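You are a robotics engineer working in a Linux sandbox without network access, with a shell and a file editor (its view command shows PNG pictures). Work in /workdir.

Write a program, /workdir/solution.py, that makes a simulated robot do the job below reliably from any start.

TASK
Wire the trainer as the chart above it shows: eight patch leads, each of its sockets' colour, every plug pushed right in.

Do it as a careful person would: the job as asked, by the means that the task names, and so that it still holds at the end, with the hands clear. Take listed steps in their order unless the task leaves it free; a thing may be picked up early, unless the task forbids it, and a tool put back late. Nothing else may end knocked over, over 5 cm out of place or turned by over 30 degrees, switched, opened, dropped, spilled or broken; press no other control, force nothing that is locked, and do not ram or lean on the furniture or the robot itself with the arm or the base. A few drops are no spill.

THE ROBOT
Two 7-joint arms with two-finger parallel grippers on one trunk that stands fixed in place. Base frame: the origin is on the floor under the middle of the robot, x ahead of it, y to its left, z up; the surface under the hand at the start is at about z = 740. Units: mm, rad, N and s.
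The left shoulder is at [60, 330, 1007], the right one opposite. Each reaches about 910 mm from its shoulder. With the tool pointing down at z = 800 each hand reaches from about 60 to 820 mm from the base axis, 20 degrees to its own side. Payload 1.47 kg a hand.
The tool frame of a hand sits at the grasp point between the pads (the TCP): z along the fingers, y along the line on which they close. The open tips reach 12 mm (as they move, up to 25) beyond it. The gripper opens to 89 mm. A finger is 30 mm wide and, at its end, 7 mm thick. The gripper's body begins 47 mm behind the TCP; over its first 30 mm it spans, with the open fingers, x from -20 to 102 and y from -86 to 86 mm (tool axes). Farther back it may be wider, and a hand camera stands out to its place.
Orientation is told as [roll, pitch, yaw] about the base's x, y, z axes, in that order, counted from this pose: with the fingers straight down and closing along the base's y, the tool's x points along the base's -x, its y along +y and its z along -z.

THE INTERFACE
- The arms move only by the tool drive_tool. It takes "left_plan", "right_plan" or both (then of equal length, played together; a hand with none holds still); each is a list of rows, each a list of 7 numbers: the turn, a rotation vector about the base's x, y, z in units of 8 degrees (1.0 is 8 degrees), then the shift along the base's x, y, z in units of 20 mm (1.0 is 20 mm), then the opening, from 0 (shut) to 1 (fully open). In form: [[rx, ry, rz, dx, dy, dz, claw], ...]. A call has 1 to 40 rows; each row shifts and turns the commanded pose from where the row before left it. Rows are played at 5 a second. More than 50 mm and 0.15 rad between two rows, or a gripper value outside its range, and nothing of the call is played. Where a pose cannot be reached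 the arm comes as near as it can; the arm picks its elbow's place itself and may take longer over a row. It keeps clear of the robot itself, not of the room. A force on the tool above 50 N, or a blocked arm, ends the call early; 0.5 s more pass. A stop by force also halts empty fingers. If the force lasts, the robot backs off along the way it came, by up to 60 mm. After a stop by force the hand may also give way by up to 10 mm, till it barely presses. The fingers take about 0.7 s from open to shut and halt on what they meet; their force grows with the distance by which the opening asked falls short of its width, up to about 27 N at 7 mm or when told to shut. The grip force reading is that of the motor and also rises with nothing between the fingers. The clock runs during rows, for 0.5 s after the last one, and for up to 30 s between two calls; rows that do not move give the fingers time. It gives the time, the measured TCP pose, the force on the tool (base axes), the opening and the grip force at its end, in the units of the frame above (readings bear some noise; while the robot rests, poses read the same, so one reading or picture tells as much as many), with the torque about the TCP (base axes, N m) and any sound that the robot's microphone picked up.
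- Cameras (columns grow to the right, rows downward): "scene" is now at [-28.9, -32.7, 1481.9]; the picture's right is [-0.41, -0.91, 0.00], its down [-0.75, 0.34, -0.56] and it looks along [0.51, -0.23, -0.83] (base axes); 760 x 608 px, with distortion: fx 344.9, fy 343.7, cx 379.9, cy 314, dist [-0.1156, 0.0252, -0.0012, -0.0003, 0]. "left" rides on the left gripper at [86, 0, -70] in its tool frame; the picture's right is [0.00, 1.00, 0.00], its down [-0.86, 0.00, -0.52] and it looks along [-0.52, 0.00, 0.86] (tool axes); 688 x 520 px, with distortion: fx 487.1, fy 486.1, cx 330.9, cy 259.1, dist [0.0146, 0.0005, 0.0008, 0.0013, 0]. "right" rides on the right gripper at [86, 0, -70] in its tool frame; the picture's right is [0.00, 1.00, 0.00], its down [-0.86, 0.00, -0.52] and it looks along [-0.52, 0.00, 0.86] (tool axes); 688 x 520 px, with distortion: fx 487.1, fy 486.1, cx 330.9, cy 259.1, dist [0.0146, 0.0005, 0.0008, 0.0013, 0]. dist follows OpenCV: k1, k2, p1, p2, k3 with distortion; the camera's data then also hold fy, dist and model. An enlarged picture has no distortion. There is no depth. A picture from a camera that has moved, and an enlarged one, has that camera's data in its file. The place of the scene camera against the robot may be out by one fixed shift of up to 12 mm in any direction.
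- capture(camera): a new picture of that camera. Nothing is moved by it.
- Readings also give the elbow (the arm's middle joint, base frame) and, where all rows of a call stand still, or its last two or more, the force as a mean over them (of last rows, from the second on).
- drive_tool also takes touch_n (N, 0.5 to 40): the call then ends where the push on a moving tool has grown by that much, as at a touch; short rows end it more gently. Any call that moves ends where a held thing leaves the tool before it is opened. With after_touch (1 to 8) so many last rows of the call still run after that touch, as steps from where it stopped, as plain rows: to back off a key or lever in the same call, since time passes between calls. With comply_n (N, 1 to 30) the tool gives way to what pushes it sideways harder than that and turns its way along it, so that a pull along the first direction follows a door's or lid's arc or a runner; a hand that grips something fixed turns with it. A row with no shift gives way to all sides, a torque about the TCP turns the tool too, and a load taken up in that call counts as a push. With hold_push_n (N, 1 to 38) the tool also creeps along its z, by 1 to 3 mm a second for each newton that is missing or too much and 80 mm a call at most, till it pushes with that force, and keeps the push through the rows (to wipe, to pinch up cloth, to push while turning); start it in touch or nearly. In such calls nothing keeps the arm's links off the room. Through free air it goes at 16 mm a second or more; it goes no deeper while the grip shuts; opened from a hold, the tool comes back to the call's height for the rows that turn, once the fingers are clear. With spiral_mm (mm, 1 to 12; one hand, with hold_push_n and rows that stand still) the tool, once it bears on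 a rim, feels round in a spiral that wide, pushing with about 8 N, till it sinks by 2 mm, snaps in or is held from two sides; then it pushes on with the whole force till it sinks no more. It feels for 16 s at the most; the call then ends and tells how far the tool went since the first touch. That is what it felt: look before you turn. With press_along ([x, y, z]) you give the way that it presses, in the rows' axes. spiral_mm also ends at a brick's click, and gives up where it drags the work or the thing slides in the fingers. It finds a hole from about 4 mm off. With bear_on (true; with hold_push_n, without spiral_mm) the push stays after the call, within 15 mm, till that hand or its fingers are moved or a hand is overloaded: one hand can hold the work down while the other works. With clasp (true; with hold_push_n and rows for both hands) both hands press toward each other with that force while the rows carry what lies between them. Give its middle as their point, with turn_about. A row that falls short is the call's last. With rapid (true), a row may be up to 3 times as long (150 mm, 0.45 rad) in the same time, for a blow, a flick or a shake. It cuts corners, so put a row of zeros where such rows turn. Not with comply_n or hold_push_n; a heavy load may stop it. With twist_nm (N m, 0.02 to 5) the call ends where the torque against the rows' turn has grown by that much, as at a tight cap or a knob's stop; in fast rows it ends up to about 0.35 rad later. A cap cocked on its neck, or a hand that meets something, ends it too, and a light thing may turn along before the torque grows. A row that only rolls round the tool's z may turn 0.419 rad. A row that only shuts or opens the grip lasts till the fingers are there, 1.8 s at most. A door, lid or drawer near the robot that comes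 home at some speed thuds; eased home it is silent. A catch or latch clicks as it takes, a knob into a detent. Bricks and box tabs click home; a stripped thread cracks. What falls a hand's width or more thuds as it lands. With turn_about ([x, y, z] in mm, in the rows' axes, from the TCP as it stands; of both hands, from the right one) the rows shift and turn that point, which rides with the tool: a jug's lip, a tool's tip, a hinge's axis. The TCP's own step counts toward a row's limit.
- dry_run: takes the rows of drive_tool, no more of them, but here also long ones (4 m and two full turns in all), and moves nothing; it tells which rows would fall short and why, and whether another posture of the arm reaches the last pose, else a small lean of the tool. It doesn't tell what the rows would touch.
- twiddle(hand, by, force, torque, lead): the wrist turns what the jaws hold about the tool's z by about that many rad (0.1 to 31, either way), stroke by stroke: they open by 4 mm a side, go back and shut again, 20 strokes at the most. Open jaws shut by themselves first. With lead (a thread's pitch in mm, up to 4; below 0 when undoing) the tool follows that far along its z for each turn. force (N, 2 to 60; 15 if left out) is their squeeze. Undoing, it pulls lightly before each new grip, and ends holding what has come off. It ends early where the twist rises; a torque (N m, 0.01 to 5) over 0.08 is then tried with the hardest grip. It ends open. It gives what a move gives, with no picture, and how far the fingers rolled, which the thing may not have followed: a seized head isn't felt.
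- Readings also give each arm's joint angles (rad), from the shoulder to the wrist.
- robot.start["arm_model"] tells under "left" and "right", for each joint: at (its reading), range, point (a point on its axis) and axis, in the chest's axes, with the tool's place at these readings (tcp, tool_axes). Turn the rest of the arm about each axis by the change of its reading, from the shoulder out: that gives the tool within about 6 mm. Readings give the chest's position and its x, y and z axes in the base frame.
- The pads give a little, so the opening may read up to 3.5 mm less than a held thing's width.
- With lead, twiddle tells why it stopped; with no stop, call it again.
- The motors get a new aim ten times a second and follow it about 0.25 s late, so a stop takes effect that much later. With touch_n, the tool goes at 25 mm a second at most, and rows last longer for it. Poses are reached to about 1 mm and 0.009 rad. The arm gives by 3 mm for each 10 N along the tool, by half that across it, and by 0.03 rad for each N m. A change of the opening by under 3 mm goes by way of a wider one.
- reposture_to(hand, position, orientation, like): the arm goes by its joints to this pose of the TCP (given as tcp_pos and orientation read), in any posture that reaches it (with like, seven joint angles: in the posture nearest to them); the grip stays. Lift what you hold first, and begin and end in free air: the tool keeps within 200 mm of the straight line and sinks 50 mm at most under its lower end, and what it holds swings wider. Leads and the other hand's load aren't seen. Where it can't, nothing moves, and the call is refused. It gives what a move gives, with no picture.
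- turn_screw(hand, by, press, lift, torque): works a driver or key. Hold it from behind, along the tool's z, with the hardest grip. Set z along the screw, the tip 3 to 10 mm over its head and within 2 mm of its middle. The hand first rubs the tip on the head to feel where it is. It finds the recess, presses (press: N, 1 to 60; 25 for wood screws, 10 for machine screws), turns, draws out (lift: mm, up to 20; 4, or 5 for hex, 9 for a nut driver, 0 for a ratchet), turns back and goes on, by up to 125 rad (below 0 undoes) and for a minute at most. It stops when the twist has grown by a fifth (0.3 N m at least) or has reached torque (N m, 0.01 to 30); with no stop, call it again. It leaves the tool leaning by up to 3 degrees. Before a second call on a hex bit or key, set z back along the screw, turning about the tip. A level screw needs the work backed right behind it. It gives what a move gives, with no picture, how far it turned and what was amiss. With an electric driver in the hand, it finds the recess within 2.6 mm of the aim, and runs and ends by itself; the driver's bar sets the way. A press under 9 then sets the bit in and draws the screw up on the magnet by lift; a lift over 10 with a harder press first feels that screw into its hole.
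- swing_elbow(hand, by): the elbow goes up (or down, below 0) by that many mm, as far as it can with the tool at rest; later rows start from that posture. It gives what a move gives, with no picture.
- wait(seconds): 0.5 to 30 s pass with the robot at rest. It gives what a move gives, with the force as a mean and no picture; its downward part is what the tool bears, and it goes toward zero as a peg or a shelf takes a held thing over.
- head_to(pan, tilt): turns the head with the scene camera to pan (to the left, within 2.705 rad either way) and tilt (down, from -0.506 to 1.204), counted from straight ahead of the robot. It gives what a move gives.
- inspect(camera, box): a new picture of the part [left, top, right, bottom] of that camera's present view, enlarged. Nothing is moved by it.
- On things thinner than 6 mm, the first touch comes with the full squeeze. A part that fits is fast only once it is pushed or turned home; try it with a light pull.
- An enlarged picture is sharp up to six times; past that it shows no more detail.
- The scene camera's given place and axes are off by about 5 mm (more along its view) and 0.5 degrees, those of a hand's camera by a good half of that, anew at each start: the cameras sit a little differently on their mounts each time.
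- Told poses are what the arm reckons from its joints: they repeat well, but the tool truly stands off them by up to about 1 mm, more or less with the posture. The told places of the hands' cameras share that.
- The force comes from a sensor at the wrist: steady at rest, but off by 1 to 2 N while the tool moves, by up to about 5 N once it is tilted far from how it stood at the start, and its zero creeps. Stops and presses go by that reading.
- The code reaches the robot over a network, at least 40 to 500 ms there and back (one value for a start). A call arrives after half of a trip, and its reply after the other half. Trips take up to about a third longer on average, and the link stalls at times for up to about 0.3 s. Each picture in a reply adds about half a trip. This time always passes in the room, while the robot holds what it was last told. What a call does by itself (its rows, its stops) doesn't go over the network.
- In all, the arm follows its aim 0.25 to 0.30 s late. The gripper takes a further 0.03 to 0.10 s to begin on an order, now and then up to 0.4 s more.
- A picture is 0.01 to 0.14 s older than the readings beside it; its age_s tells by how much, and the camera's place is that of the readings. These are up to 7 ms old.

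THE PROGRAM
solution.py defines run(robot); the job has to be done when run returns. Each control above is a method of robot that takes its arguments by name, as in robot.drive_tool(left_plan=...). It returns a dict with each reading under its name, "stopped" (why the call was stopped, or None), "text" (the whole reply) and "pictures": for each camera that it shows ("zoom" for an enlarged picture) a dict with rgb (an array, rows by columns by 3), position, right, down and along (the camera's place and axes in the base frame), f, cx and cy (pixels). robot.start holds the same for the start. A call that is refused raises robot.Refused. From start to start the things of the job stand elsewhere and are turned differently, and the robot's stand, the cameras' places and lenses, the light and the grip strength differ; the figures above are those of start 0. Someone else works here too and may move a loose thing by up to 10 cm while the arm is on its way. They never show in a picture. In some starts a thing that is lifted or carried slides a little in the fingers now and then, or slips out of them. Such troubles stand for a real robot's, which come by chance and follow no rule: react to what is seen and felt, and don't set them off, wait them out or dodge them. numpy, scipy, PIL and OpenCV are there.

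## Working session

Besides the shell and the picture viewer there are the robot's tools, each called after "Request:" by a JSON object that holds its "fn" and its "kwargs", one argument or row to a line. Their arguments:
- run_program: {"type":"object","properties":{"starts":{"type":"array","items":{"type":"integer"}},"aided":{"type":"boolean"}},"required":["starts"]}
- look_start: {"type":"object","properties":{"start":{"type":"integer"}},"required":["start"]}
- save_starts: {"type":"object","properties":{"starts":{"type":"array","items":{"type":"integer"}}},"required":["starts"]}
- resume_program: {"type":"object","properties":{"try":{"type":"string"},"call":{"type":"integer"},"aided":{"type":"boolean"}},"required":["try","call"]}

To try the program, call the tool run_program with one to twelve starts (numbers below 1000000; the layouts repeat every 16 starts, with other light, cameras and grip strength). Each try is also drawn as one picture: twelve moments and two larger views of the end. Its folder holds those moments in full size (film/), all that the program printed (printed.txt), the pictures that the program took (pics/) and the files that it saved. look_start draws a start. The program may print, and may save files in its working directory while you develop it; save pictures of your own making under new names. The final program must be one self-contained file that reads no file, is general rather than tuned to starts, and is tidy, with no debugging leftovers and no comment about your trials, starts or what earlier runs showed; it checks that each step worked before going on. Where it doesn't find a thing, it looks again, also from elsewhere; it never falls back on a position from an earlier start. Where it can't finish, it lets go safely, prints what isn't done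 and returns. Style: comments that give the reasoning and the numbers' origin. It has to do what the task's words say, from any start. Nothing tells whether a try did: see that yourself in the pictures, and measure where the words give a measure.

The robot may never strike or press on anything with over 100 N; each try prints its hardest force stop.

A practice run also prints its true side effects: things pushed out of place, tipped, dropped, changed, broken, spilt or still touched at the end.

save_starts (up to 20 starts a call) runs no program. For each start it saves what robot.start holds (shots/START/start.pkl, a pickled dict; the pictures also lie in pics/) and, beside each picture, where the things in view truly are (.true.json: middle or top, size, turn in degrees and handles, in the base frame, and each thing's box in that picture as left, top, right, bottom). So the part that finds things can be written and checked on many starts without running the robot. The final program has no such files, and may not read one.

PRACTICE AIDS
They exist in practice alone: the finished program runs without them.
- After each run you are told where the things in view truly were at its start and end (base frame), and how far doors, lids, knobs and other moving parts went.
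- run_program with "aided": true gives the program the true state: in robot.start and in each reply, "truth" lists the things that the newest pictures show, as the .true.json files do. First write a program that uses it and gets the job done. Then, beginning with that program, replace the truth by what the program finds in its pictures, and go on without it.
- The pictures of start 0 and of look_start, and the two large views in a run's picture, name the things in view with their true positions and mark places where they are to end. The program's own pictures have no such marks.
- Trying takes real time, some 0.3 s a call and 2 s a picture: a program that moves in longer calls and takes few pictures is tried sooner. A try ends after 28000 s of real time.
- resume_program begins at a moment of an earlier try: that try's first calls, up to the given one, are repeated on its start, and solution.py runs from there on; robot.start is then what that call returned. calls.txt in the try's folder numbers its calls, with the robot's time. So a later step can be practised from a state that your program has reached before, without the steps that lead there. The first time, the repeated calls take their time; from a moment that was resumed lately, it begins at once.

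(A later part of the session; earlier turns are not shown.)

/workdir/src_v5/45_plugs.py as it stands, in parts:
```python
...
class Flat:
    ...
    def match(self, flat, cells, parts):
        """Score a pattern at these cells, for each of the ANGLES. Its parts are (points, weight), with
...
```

```bash
cd /workdir && cat src/10_geometry.py && sed -n 1,40p src/40_trainer.py && sed -n 14,32p src/50_rig.py && cat dev/lanes.py dev/feas.py dev/e11.py
```

```text
import copy
import itertools
from collections import namedtuple

import numpy as np
import cv2
from scipy import ndimage
from scipy.optimize import least_squares, linear_sum_assignment
from scipy.spatial.transform import Rotation

UP = np.array([0.0, 0.0, 1.0])
TOOL_DOWN = np.diag([-1.0, 1.0, -1.0])   # tool axes (columns) at roll = pitch = yaw = 0
HANDS = ("left", "right")
OTHER, SIDE = {"left": "right", "right": "left"}, {"left": 1, "right": -1}
BENCH_Z = 740.0                          # from the task: where to begin seeking the trainer

# The trainer and its bench, measured from camera pictures (mm). The bench frame has its origin
# on the bench under the middle of the sloping face, x toward the wall, y to the left, z up.
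PITCH, ROW_GAP, RING_R = 42.0, 84.0, 9.0
FACE_Z = 90.0                            # height of the face's middle
FACE_N = np.array([-1.0, 0.0, 1.0]) / np.sqrt(2)     # the face slopes at 45 degrees
FACE_UP = np.array([1.0, 0.0, 1.0]) / np.sqrt(2)
BOX_FRONT, BOX_BACK, BOX_SIDE, BOX_TOP = -68.0, 120.0, 184.0, 159.0
BENCH_FRONT, BENCH_BACK, BENCH_SIDE = -255.0, 240.0, 728.0
# The chart is a board behind the trainer that leans back by 22 degrees.
CHART_FOOT, CHART_UP, CHART_SIDE = np.array([121.0, 0.0, 150.0]), np.array([0.375, 0.0, 0.927]), 210.0
# Sockets 0-7 are the upper row and 8-15 the lower one, each from left to right.
SOCKETS = np.array([FACE_Z * UP + row * ROW_GAP * FACE_UP + [0, (3.5 - i) * PITCH, 0]
                    for row in (0.5, -0.5) for i in range(8)])

# A plug, along its axis from the front face of its body (mm), measured from close pictures.
PIN_LEN, BODY_LEN, PLUG_LEN, BODY_R, TAIL_R = 16.0, 31.0, 42.0, 6.5, 2.8
CORD_LEN, CORD_R = 280.0, 1.5
AROUND = 65                              # how far about a lying plug other leads are noted

# The lower corner of a nearly shut finger pad on the camera's side, in the tool frame.
PAD_CORNER = np.array([15.0, 0.0, 25.0])
FULL_OPEN = 89.0


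def unit(v):
    v = np.asarray(v, float)
    return v / np.linalg.norm(v, axis=-1, keepdims=True)


def turn(axis, degrees):
    return Rotation.from_rotvec(unit(axis) * np.radians(degrees)).as_matrix()


def angle_between(Ra, Rb):
    return Rotation.from_matrix(Ra @ Rb.T).magnitude()


def hold_frame(pin, back, slant):
    """Tool axes that hold a plug pointing along `pin`, with the hand on the side `back` of it
    and `slant` degrees between pin and fingers. The camera is then behind the plug."""
    pin = unit(pin)
    back = unit(back - pin * (back @ pin))
    c, s = np.cos(np.radians(slant)), np.sin(np.radians(slant))
    z, x = c * pin - s * back, -s * pin - c * back
    return np.column_stack([x, np.cross(z, x), z])


def line_of_poses(a, b, step=15.0, step_rad=0.08):
    """Evenly spaced poses (position, axes) after a, up to and including b."""
    rv = Rotation.from_matrix(b[1] @ a[1].T).as_rotvec()
    n = max(1, int(np.ceil(max(np.linalg.norm(b[0] - a[0]) / step, np.linalg.norm(rv) / step_rad))))
    return [(a[0] + (b[0] - a[0]) * k / n, Rotation.from_rotvec(rv * k / n).as_matrix() @ a[1])
            for k in range(1, n + 1)]


def eased(path):
    """The poses of successive rows, each step spread over one second, and that twice. A hanging lead
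    is a pendulum with a period of about a second, which such a move leaves at rest.
    The path may turn about one axis only."""
    steps = np.array([[*(b[0] - a[0]), *Rotation.from_matrix(b[1] @ a[1].T).as_rotvec()] for a, b in zip(path, path[1:])])
    second = np.ones(5) / 5
    sums = np.cumsum([np.convolve(np.convolve(s, second), second) for s in steps.T], axis=1).T
    return path[:1] + [(path[0][0] + s[:3], Rotation.from_rotvec(s[3:]).as_matrix() @ path[0][1]) for s in sums]


class Bench:
    """Where the bench frame lies in the robot's base frame."""

    def __init__(self, origin, yaw):
        self.origin, self.yaw = np.array(origin, float), float(yaw)
        self.axes = turn(UP, np.degrees(yaw))

    def point(self, p):
        return self.origin + np.asarray(p, float) @ self.axes.T

    def way(self, d):
        return np.asarray(d, float) @ self.axes.T

    def local(self, p):
        return (np.asarray(p, float) - self.origin) @ self.axes

    @staticmethod
    def trainer_gap(q):
        """Distance of bench-frame points from the trainer's case (negative inside)."""
        over_face = (q - FACE_Z * UP) @ FACE_N
        profile = np.maximum.reduce([over_face, BOX_FRONT - q[..., 0], q[..., 0] - BOX_BACK,
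                                     q[..., 2] - BOX_TOP])
        side = np.abs(q[..., 1]) - BOX_SIDE
        return np.where((profile > 0) & (side > 0), np.hypot(profile, side), np.maximum(profile, side))

    def gap(self, p):
        """Distance of base-frame points from bench top, trainer, chart, back wall and left wall."""
        q = self.local(p)
        before, under = (q - CHART_FOOT) @ np.cross(CHART_UP, [0, 1, 0]), CHART_FOOT[2] - q[..., 2]
        chart = np.linalg.norm(np.maximum([before, under, np.abs(q[..., 1]) - CHART_SIDE], 0), axis=0)
        return np.minimum.reduce([q[..., 2], BENCH_BACK - 10 - q[..., 0], BENCH_SIDE - q[..., 1],
                                  self.trainer_gap(q), chart - 10])


def round_blobs(view):
    """Pixel centres of the filled round patches of any lead colour."""
    found = []
    for chance in view.colours().values():
        for outline in cv2.findContours((chance > 0.5).astype(np.uint8), cv2.RETR_EXTERNAL, cv2.CHAIN_APPROX_NONE)[0]:
            if len(outline) >= 10:
                centre, (a, b), _ = cv2.fitEllipse(outline)
                if a * b > 8 and min(a, b) > 0.5 * max(a, b) \
                        and abs(cv2.contourArea(outline) / (np.pi * a * b / 4) - 1) < 0.12:
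                    found.append(centre)
    return np.array(found).reshape(-1, 2)


def find_trainer(view, bench_z):
    """The bench frame from the grid of sockets in a wide picture, or None."""
    blobs = round_blobs(view)
    if len(blobs) < 12:
        return None
    # Every blob is tried as every socket, at each turn of the trainer.
    best = (0, None, None)
    for yaw in np.radians(np.arange(-45, 46, 3)):
        grid = Bench(np.zeros(3), yaw).point(SOCKETS)
        origins = np.vstack([view.on_plane(blobs, (bench_z + g[2]) * UP) - g for g in grid])
        gaps = np.linalg.norm(view.project(origins[:, None] + grid)[:, :, None] - blobs, axis=3).min(2)
        gaps *= np.linalg.norm(origins - view.eye, axis=1)[:, None] / view.K[0, 0]
        score = np.clip(15 - gaps, 0, None).sum(1)
        if score.max() > best[0]:
            best = (score.max(), origins[score.argmax()], yaw)
    if best[1] is None:
        return None
    x = np.r_[best[1], best[2]]
    for limit in (15, 6):
        gaps = np.linalg.norm(view.project(Bench(x[:3], x[3]).point(SOCKETS))[:, None] - blobs, axis=2)
        seen = gaps.min(1) * np.linalg.norm(x[:3] - view.eye) / view.K[0, 0] < limit
        # With an end column unseen the grid could as well lie one pitch further on.
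        if seen.sum() < 12 or not seen[[0, 8]].any() or not seen[[7, 15]].any():
            return None
        match = blobs[gaps.argmin(1)[seen]]
        x = least_squares(lambda x: (view.project(Bench(x[:3], x[3]).point(SOCKETS[seen])) - match).ravel(),
                          x, loss="soft_l1", x_scale=[1, 1, 1, 0.01]).x
    def none(cls, hand):
        return cls(hand, np.zeros((0, 7)), np.zeros((0, 7)), np.zeros(0), None)


class Rig:
    """The robot's controls, in terms of poses (position, axes) and postures."""

    def __init__(self, robot):
        self.robot, self.now = robot, dict(robot.start)
        self.arms = {h: Arm(robot.start, h) for h in HANDS}
        self.claw = {h: float(np.clip(self.width(h) / FULL_OPEN, 0, 1)) for h in HANDS}
        self.aim = {h: self.pose(h) for h in HANDS}     # the commanded poses, from which rows count
        self.parked = set()
        self.bench = None
        self.cords = np.zeros((0, 4))       # spheres round the plugged leads, which free travel keeps off
        self.sounds = ""                    # what has been heard since this was last emptied
        self.rng = np.random.default_rng(2)
        self.mounts = {}
        for hand in HANDS:
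exec(open('/workdir/dev/feas.py').read())
DEV['file']='/dev/null'
ims=[]
C={'red':(0,0,255),'green':(0,160,0),'yellow':(0,200,220),'blue':(255,0,0)}
for s in map(int,sys.argv[2:]):
    job=fake(s); b=job.bench; out=[]; t=time.time()
    job.change_grip=job.take=job.go=job.put_down=job.carry=lambda *a,**k:None; job.rig.aim={h:(np.zeros(3),np.eye(3)) for h in HANDS}
    P2=lambda p:(int(450-b.local(p)[1]),int(200-b.local(p)[0]))
    im=np.full((460,900,3),255,np.uint8); cv2.rectangle(im,(450-184,80),(450+184,268),(128,128,128),1); cv2.line(im,(0,455),(900,455),(0,0,0))
    for c,m in job.litter.maps.items():
        for q in job.litter.cells[m]: cv2.circle(im,P2(b.point(q)),1,C[c])
    for p in job.litter.plugs: cv2.line(im,P2(p.at(5)),P2(p.at(28)),C[p.colour],12)
    drawn={}; W=lambda w:f"{w.hand[0].upper()}{w.azimuth}({w.cost:.0f})"
    while job.next_lead():
        lead=job.next_lead(); upper,lower=lead.upper,lead.lower
        if job.anchor(lead) is not None:
            ways=job.ways_in(upper); f0=lead.free; L0=job.litter; c=job.take_as_it_lies(f0,ways,lower)
            if c: out.append(f"T{upper}:{W(c[1])}")
            else:
                berths=job.berths(lead.colour,lower,job.litter.without(b,f0,0)); c=job.take_by_berth(lead,ways,berths)
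                if c: out.append(f"T{upper}:[berth {W(c[1])} {np.round(b.local(f0.face)[:2])}->{np.round(b.local(c[0].face)[:2])}]".replace(". ",",").replace(".","").replace(" ","")); cv2.line(im,P2(c[0].at(0)),P2(c[0].at(42)),(0,0,0),2)
                else:
                    r=job.move_plug(f0,berths,lambda p: any(job.plan_carrying(p,w,lower).cost<6 for w in ways))
                    out.append(f"T{upper}:[MOVE {np.round(b.local(f0.face)[:2])}->{r and np.round(b.local(r.face)[:2])}]")
                lead.free=f0; job.litter=L0
            job.litter.maps[lead.colour][drawn[lower]]=False; job.litter.plugs=[p for p in job.litter.plugs if p is not lead.free]; job.set_plugged(job.plugged|{upper}); continue
        try: ways=job.ways_in(lower)
        except Setback: ways=[]
        second=job.ways_in(upper)
        c=sorted([p for p in job.litter.plugs if p.colour==cols[lower] and not job.owned(p) and (job.bench.local(p.face)[1]>0)==(lower<12)],key=job.awkwardness)
        ch=job.choose_laying(lead,c,ways,second); tag=""
        if c and not ch:
            for p in c:
                pl=job.move_plug(p,job.places(p),lambda place: any(job.plan_lead(lead,place,w,second) for w in ways))
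                if pl:
                    job.litter=job.litter.without(b,p); ch=job.choose_laying(lead,[pl],ways,second); tag="mv"; cv2.line(im,P2(p.face),P2(pl.face),(128,128,128),1); break
        if ch:
            p,g,w,r=ch; job.litter=job.litter.without(job.bench,p); cv2.putText(im,str(lower),P2(p.at(-25)),0,0.45,(0,0,0),1); lead.free=r.free
            hd=round(np.degrees(np.arctan2(*(r.lay[0][1]@usual_hold(None).pin)[1::-1])))
            out.append(f"B{lower-8}:{tag}{W(w)}{r.cost:.0f}/{r.plan.cost:.0f}h{hd}"+(f"t{g.twist}" if g.twist else ""))
        else:
            if c: job.litter=job.litter.without(job.bench,c[0])
            lead.free=job.lanes(lead,lower,job.litter)[0][1]; out.append(f"B{lower-8}:NONE({len(c)};{','.join(map(W,ways))})")
        f=lead.free; line=lead_line(b,lower,f); pts=np.vstack([np.linspace(u,v,12) for u,v in zip(line,line[1:])])
        drawn[lower]=job.litter.index(b,pts); job.litter.maps[lead.colour][drawn[lower]]=True
        cv2.line(im,P2(f.at(0)),P2(f.at(42)),(255,0,255),3); cv2.polylines(im,[np.array([P2(q) for q in line])],False,(255,0,255),1); cv2.putText(im,f"{lower}",P2(f.at(0)),0,0.45,(255,0,255),1)
        job.begun.append(lead); job.litter.plugs.append(f); job.set_plugged(job.plugged|{lower})
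    print(s," ".join(out),f"{time.time()-t:.0f}s",flush=True)
    cv2.putText(im,str(s),(60,130),0,1,(0,0,0),2); ims.append(im[100:,50:850])
cv2.imwrite('/workdir/tmp/'+sys.argv[1],np.vstack([np.hstack(ims[i:i+2]) for i in range(0,len(ims),2)]))
exec(open('/workdir/dev/off.py').read())
B=pickle.load(open('/workdir/tmp/benches.pkl','rb')); P=pickle.load(open('/workdir/tmp/plugs.pkl','rb'))
PAIRS=[(0,9),(1,8),(2,11),(3,13),(4,10),(5,14),(6,15),(7,12)]
def fake(s):
    st=start(s); _R=Rig.__init__; Rig.__init__=lambda *a:None; job=Job(None); Rig.__init__=_R; rig=job.rig
    rig.now=dict(st); rig.arms={h:Arm(st,h) for h in HANDS}; rig.parked=set(); rig.cords=np.zeros((0,4)); rig.bench=Bench([*B[s][0][:2],740],B[s][1]); rig.aim={}
    job.colours=cols; job.leads=[Lead(u,l,cols[l]) for u,l in PAIRS]
    plugs=[Plug(*p) for side in P[s] for p in side]
    job.litter.plugs=plugs
    for p in plugs:
        m=min((q for q in plugs if q is not p and q.colour==p.colour),key=lambda q:abs(np.linalg.norm(q.face-p.face)-38)+50*(1-q.pin@p.pin))
        pts=np.vstack([p.at(np.arange(-10,150,1.0)),np.linspace(p.at(150),m.at(150),40)])
        for o in (-2,0,2): job.litter.maps[p.colour][job.litter.index(job.bench,pts+[o,0,0])]=True
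    return job
DEV["truth"]=False
_tai=Job.take_as_it_lies; _seen=set()
def _forced(self,plug,ways,anchor):
    if anchor not in _seen:
        _seen.add(anchor); return None
    return _tai(self,plug,ways,anchor)
Job.take_as_it_lies=_forced
_nl=Job.next_lead
def _short(self):
    return None if {5,6,7}<=self.plugged or DEV["n"]>420 else _nl(self)
Job.next_lead=_short
```

```bash
cd /workdir && cat tmp/t11.py | head -60; ls runs | tail -15; cat dev/devlib.py
```

```text
import sys,re,glob
run=int(sys.argv[1])
for d in sorted(glob.glob(f'/workdir/runs/{run:03d}_start*')):
    st=int(d.split('start')[1]); cur=None
    def flush(res):
        global cur
        if cur and any(c.startswith('CG') for c in cur): print(st,lead,' '.join(cur),res)
        cur=None
    for l in open(d+'/log.txt'):
        m=re.match(r'\[(\d+) \d+s \d+r\] (.*)',l)
        if not m: continue
        n,t=m[1],re.sub(r"np\.\w+\(([-\d.]+)\)",r"\1",m[2])
        if t.startswith('==='): flush('OK'); lead=('B'+t.split()[3]) if t.endswith('None') else 'T'+t.split()[2]; anchor=t.split()[4]
        if t.startswith('berth'):
            v=[float(x) for x in re.findall(r'-?\d+\.\d*',t)[:12]]; y0=(3.5-(int(anchor)%8))*42
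            cur=['(%.0f,%.0f|%.1f,%.1f)->(%.0f,%.0f|%.1f,%.1f)'%(v[0],v[1]-y0,v[3],v[4],v[6],v[7]-y0,v[9],v[10])]
        if cur and t.startswith('take'): cur.append(t.split()[1][0])
        if cur and t.startswith('change grip'): cur.append('CG@'+n)
        if cur and t.startswith('at hand') and any(c.startswith('CG') for c in cur): cur.append('%.0f'%float(t.split()[2]))
        if t.startswith('SETBACK'): flush('!'+t[12:28])
    flush('OK')
017_start5
017_start6
017_start8
018_start32
018_start33
018_start34
018_start35
018_start36
018_start38
018_start40
018_start41
018_start43
018_start44
018_start46
018_start47
import time, pickle
np.set_printoptions(precision=2, suppress=True, linewidth=170)
DEV = {"t": time.time(), "t0": time.time(), "n": 0, "verbose": True}
def DEV_log(*a):
    with open(DEV.get("file", "log.txt"), "a") as f: print(f"[{DEV['n']} {DEV.get('clock', 0):.0f}s {time.time()-DEV['t0']:.0f}r]", *a, file=f)
def DEV_call(rig, name, args, reply):
    DEV["n"] += 1; DEV["name"]=name; t = time.time(); c = rig.now.get("clock", 0)
    if reply.get("pictures"):
        keep = {k: v for k, v in rig.now.items() if k not in ("pictures", "arm_model", "text")}
        keep["pictures"] = {k: {**p, "rgb": cv2.imencode(".jpg", p["rgb"][..., ::-1], [1, 97, cv2.IMWRITE_JPEG_SAMPLING_FACTOR, cv2.IMWRITE_JPEG_SAMPLING_FACTOR_444])[1]} for k, p in reply["pictures"].items()}
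        keep["mounts"] = {h: (m.eye, m.axes) for h, m in getattr(rig, "mounts", {}).items()}
        b = getattr(rig, "bench", None); keep["bench"] = b and (b.origin, b.yaw)
        pickle.dump(keep, open(f"c{DEV['n']:04d}.pkl", "wb"))
    if DEV["verbose"] or reply.get("stopped"):
        h = args.get("hand") or ("left" if "left_plan" in args else "right" if "right_plan" in args else None)
        if h: DEV_log("   ", name, h, f"{c-DEV.get('clock',0):.1f}s {t-DEV['t']:.1f}r", rig.pose(h)[0], "F", rig.force(h), "w", rig.width(h), "q", rig.joints(h), (reply.get("stopped") or "").replace("the force on the tool changed by as much as was asked; the commanded pose now lies on the row's line, as far along as the tool got","TOUCH")[:300],
            [l for l in reply.get("text","").splitlines() if not l.startswith(("left_","right_","chest","head ","clock","truth","stopped"))] or "")
    DEV["t"] = t; DEV["clock"] = c
def DEV_err(rig,hand):
    p,a=rig.pose(hand); q,b=rig.aim[hand]
    with open("err.txt","a") as f: print(DEV['n'],DEV['name'],*(p-q).round(2),round(np.degrees(angle_between(a,b)),2),round(float(np.linalg.norm(rig.force(hand))),1),int(bool(rig.now.get("stopped"))),file=f)
def DEV_shot(job):
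    rig=job.rig
    if "box" not in DEV:
        v=View(rig.picture("scene")); uv=v.project(job.bench.point([[x,y,z] for x,z in ((-260,0),(70,180)) for y in (-330,330)]))
        DEV["box"]=[*np.maximum(uv.min(0),0),*np.minimum(uv.max(0),v.size)]
    rig.zoom(DEV["box"]); DEV_log("shot")
def DEV_truth(job,way):
    if "truth" not in job.rig.robot.start or not DEV.get("truth"): return
    r=job.rig.robot.capture(camera=way.hand); hole=job.bench.point(SOCKETS[way.socket])
    t=[x for x in r.get("truth",[]) if x["name"].endswith("plug") and np.linalg.norm(np.array(x["centre"])-hole)<30]
    DEV_log("truth",way.socket,[(x["centre"],x.get("foot_top_z"),x.get("tilt")) for x in t])
```

```bash
cd /workdir && cat > tmp/t14.py <<'E'
import sys,re,glob
rows=[]
for run in map(int,sys.argv[1:]):
  for d in sorted(glob.glob(f'/workdir/runs/{run:03d}_start*')):
    st=int(d.split('start')[1]); cur=None; lastw=0
    def flush(res):
        global cur
        if cur and 'w' in cur: cur['res']=res; rows.append(cur)
        cur=None
    for l in open(d+'/log.txt'):
        m=re.match(r'\[(\d+) \d+s \d+r\] (.*)',l)
        if not m: continue
        n,t=m[1],re.sub(r"np\.\w+\(([-\d.]+)\)",r"\1",m[2])
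        if t.startswith('==='): flush('OK'); lead=('B'+t.split()[3]) if t.endswith('None') else 'T'+t.split()[2]
        if t.startswith('take') or t.startswith('change grip'):
            cur=dict(st=st,n=n,lead=lead,cg=t.startswith('change'),looks=[],probes=0,g=None,stage=0,usual='slant=60.0' in t or t.startswith('change'))
        if not cur: continue
        if t.startswith('touch'): cur['h']=float(re.findall(r'-?\d+\.\d*',t)[2]); cur['stage']=1
        if t.startswith('at hand'): p=t.split(); cur['looks'].append((float(p[2]),float(p[3]),float(p[4]),float(p[6]))); cur['stage']=2
        if t.startswith('follow'): cur['stage']=0
        if t.strip().startswith('drive_tool') and cur['stage']==2:
            cur['w']=float(re.search(r' w ([\d.]+)',t)[1]); cur['stage']=3
        if t.startswith('gripped') and cur['g'] is None: p=t.split(); cur['g']=(float(p[2]),float(p[5]))
        if t.startswith('probe'): cur['probes']+=1
        if t.startswith('SETBACK'): flush('!'+t[12:40])
    flush('OK')
import numpy as np
rows=[r for r in rows if r['usual']]
print(len(rows), sum(r['res']=='OK' for r in rows))
for r in sorted(rows,key=lambda r:r['looks'][-1][3]):
    a,s,y,sc=r['looks'][-1]
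    if sc<0.84 or abs(y)>=6 or r['h']>2 or r['res']!='OK' or r['probes']>2:
        print(r['st'],r['n'],r['lead'],'CG' if r['cg'] else '  ',len(r['looks']),'a%.0f s%.0f y%.0f sc%.2f h%.1f w%.1f'%(a,s,y,sc,r['h'],r['w']),r['g'],r['probes'],r['res'])
E
python tmp/t14.py 18
```

```text
222 188
33 346 T3 CG 1 a-39 s0 y4 sc0.21 h-0.4 w0.0 None 0 !fingers didn't close on the 
44 805 T4 CG 1 a-40 s5 y6 sc0.35 h3.5 w0.0 None 0 !fingers didn't close on the 
36 479 T3    2 a-0 s-6 y3 sc0.49 h0.3 w2.7 None 0 !fingers didn't close on the 
44 830 T4 CG 1 a-10 s2 y-12 sc0.50 h1.4 w12.0 (-5.2, 6.7) 1 !yellow plug didn't snap into
44 687 T4 CG 1 a19 s5 y-11 sc0.52 h1.5 w4.1 None 0 !fingers didn't close on the 
33 392 T3 CG 2 a-20 s0 y-21 sc0.54 h5.1 w0.0 None 0 !fingers didn't close on the 
36 413 T3    2 a4 s1 y6 sc0.55 h0.1 w12.8 None 10 !pin didn't go into socket 3
33 612 T2 CG 1 a-0 s-0 y-12 sc0.60 h0.2 w12.3 (0.5, 2.2) 2 OK
43 527 T4 CG 1 a1 s0 y12 sc0.62 h0.0 w9.9 None 0 !fingers didn't close on the 
32 465 T4 CG 3 a1 s1 y-6 sc0.63 h3.5 w1.6 None 0 !fingers didn't close on the 
38 247 T7 CG 2 a0 s-1 y-10 sc0.63 h4.6 w0.0 None 0 !fingers didn't close on the 
44 284 T7 CG 1 a5 s-0 y0 sc0.63 h1.6 w12.0 (0.5, 2.3) 1 OK
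36 553 T3 CG 3 a0 s0 y9 sc0.64 h0.5 w10.0 None 0 !fingers didn't close on the 
43 267 B15    1 a-2 s-0 y2 sc0.64 h-0.6 w12.1 (-0.3, 1.6) 1 OK
38 282 T7 CG 4 a-2 s1 y12 sc0.65 h3.4 w12.8 (-0.3, -4.4) 10 !pin didn't go into socket 7
41 345 T3 CG 1 a3 s-0 y-9 sc0.67 h0.3 w11.9 (-1.0, 4.6) 1 OK
36 387 T3 CG 1 a-0 s-0 y-5 sc0.68 h0.3 w12.1 (-3.2, 1.2) 1 !yellow plug didn't snap into
35 478 T4 CG 2 a5 s0 y-1 sc0.69 h0.4 w12.0 (-1.5, 7.1) 1 OK
36 513 T3 CG 4 a6 s1 y6 sc0.69 h0.9 w2.4 None 0 !fingers didn't close on the 
36 606 T3 CG 3 a-0 s0 y12 sc0.69 h0.5 w12.4 None 8 !yellow plug slipped out of t
32 436 T4 CG 2 a-1 s-3 y12 sc0.71 h3.6 w1.1 None 0 !fingers didn't close on the 
33 527 T4 CG 2 a5 s0 y-11 sc0.71 h-0.0 w7.5 None 0 !fingers didn't close on the 
33 556 T4 CG 1 a-0 s-0 y-12 sc0.72 h0.2 w12.3 (0.8, 2.3) 6 OK
44 434 B10    1 a-2 s0 y-0 sc0.72 h1.4 w12.0 (-0.0, 1.6) 1 OK
44 1016 T1 CG 2 a2 s2 y12 sc0.73 h1.3 w12.0 (0.3, 1.9) 1 OK
35 753 T4 CG 2 a-2 s0 y-8 sc0.74 h2.5 w2.5 None 0 !fingers didn't close on the 
36 573 T3    2 a0 s0 y6 sc0.74 h0.2 w2.0 None 0 !fingers didn't close on the 
36 692 T3 CG 4 a2 s1 y1 sc0.74 h0.5 w12.1 (-1.2, -0.3) 1 OK
43 444 T7 CG 3 a2 s-1 y-6 sc0.75 h-0.6 w12.1 (-0.0, 1.9) 1 OK
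32 248 T7 CG 2 a1 s1 y-12 sc0.76 h3.8 w0.0 None 0 !fingers didn't close on the 
40 560 T1    1 a6 s-1 y0 sc0.77 h1.2 w12.0 (-0.2, 1.9) 1 OK
44 488 T4 CG 3 a2 s1 y12 sc0.77 h1.3 w12.0 None 0 !left hand was stopped: stopp
46 878 T0 CG 2 a2 s0 y0 sc0.77 h2.9 w12.0 (-0.0, 1.2) 1 OK
43 318 T6 CG 2 a1 s1 y6 sc0.78 h-0.7 w13.2 (-0.2, 1.6) 1 OK
35 398 T4    2 a6 s-0 y6 sc0.79 h0.3 w12.3 (-0.3, 3.5) 10 !pin didn't go into socket 4
32 546 T2 CG 1 a1 s-1 y-6 sc0.80 h0.7 w11.9 (-0.2, 1.4) 1 OK
38 569 T4 CG 2 a3 s-0 y6 sc0.80 h1.7 w12.0 (0.5, 1.7) 1 OK
38 696 T1    1 a2 s-1 y0 sc0.80 h1.7 w12.0 (-0.2, 0.9) 1 OK
41 467 T2 CG 1 a3 s-0 y-0 sc0.80 h0.5 w11.9 (-0.1, 1.3) 1 OK
36 277 T7 CG 1 a-0 s-1 y-12 sc0.81 h1.4 w12.8 None 7 OK
36 1111 T0 CG 2 a4 s-0 y-6 sc0.81 h0.4 w12.1 (-0.2, 1.3) 1 OK
41 596 T0    1 a3 s-0 y-0 sc0.81 h0.4 w11.9 (0.2, 1.3) 1 OK
43 726 T0    1 a1 s-0 y-0 sc0.81 h-0.5 w12.1 (-1.0, 3.0) 1 OK
32 483 T4    1 a2 s-0 y0 sc0.82 h0.5 w11.9 (-0.4, 0.6) 1 OK
33 732 T1    1 a5 s-0 y0 sc0.82 h-0.3 w12.9 (-0.4, 3.0) 1 OK
34 290 T7 CG 1 a2 s-1 y-0 sc0.82 h0.5 w12.0 (-0.3, 1.5) 1 OK
34 482 T4 CG 1 a-1 s1 y12 sc0.82 h0.7 w12.0 (-0.6, 0.9) 1 OK
35 96 B14    1 a5 s-0 y0 sc0.82 h0.4 w12.0 (-0.0, 1.7) 1 OK
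34 384 T3 CG 4 a-0 s-1 y-7 sc0.83 h0.5 w12.0 (0.1, 1.5) 1 OK
35 1098 T1    1 a4 s0 y0 sc0.83 h0.5 w12.0 (0.3, 1.8) 1 OK
40 463 T2 CG 1 a-2 s1 y12 sc0.83 h1.5 w12.0 (-0.5, 0.1) 1 OK
46 315 T3 CG 2 a-2 s-1 y-12 sc0.84 h2.7 w12.0 (-0.7, 1.3) 1 OK
46 836 T1    1 a1 s-0 y0 sc0.84 h2.7 w12.0 (-0.4, 0.6) 1 OK
41 246 T7 CG 2 a3 s0 y-6 sc0.85 h0.1 w11.9 None 0 !right hand was stopped: stop
46 359 T7 CG 2 a1 s1 y-6 sc0.85 h2.9 w12.0 (-0.4, 1.3) 1 OK
33 309 T3    1 a1 s0 y-0 sc0.86 h-0.3 w12.0 None 0 !left hand can't be turned wi
35 531 T2 CG 2 a4 s-0 y6 sc0.86 h0.3 w12.0 None 0 !left hand was stopped: stopp
43 198 B15    1 a6 s0 y-0 sc0.86 h-0.4 w12.1 (0.4, 2.6) 1 !green plug didn't snap into 
41 423 T4 CG 2 a-0 s-2 y6 sc0.87 h0.7 w11.9 (-0.1, 0.9) 1 OK
32 276 T7 CG 1 a2 s-1 y-6 sc0.88 h0.8 w11.9 (1.2, 0.7) 1 OK
40 355 T3 CG 2 a4 s-0 y-6 sc0.90 h1.0 w12.0 (0.9, 1.8) 1 OK
44 375 T3    1 a-2 s0 y-6 sc0.90 h1.3 w12.0 (0.2, 0.4) 1 OK
46 447 T4    2 a3 s-1 y-0 sc0.90 h2.6 w12.0 (0.2, 1.8) 1 OK
35 584 T4 CG 2 a1 s0 y8 sc0.91 h0.2 w12.9 (-1.6, 1.4) 10 !pin didn't go into socket 4
36 150 T5 CG 2 a2 s-0 y-6 sc0.91 h0.2 w12.1 (-0.0, 1.1) 1 OK
33 277 T3 CG 2 a5 s-0 y-0 sc0.92 h-0.4 w12.0 (0.5, 2.4) 1 !yellow plug didn't snap into
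40 232 T7 CG 2 a2 s1 y-6 sc0.92 h1.0 w12.0 (0.2, 1.4) 1 OK
46 146 T5 CG 1 a1 s-1 y-6 sc0.92 h2.9 w12.0 (-0.7, 0.8) 1 OK
33 448 T7 CG 3 a5 s-1 y-6 sc0.93 h-0.4 w12.0 (0.5, 2.1) 1 OK
44 865 T4    2 a4 s1 y-0 sc0.93 h1.3 w12.7 (1.1, 3.1) 1 !yellow plug didn't snap into
32 363 T3 CG 1 a-2 s-1 y-6 sc0.95 h0.6 w12.4 (-0.6, 0.4) 1 OK
32 663 B8    1 a3 s-0 y0 sc0.95 h0.6 w11.9 (-0.6, 1.2) 1 !left hand was stopped: stopp
46 202 T6    1 a1 s-0 y0 sc0.96 h3.0 w12.0 (-0.9, 0.6) 1 OK
43 176 B15    1 a5 s0 y-0 sc0.97 h-0.7 w12.1 None 0 !right hand can't be turned w
46 20 B12    1 a2 s0 y-0 sc0.98 h2.8 w12.0 (-0.6, 1.0) 1 OK
46 97 B14    1 a2 s1 y-0 sc0.98 h2.8 w12.0 (-0.9, 0.5) 1 OK
46 407 B10    1 a-2 s0 y0 sc0.98 h2.9 w12.0 (-0.9, 0.2) 1 OK
44 607 T4    1 a0 s-1 y0 sc0.99 h1.3 w12.7 (0.2, 1.5) 1 !yellow plug didn't snap into
46 59 B13    1 a2 s0 y-0 sc0.99 h2.5 w12.0 (-0.3, 1.1) 1 OK
46 172 B15    1 a1 s-0 y0 sc0.99 h2.8 w12.0 (-1.1, 0.3) 1 OK
46 244 B11    1 a-1 s0 y0 sc0.99 h2.7 w12.0 (-0.6, 0.5) 1 OK
46 798 B8    1 a1 s-1 y-0 sc0.99 h2.6 w12.0 (-0.8, 0.4) 1 OK
38 59 B13    1 a0 s0 y-0 sc1.00 h2.2 w12.0 (-0.3, 1.2) 1 OK
44 405 B10    1 a-1 s-0 y-0 sc1.00 h1.3 w12.0 None 0 !left hand can't be turned wi
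44 539 T4    1 a1 s-0 y0 sc1.00 h1.3 w12.0 (1.1, -0.3) 1 !yellow plug didn't snap into
46 742 B9    1 a0 s0 y0 sc1.00 h2.9 w12.0 (-0.7, 0.4) 1 OK
```

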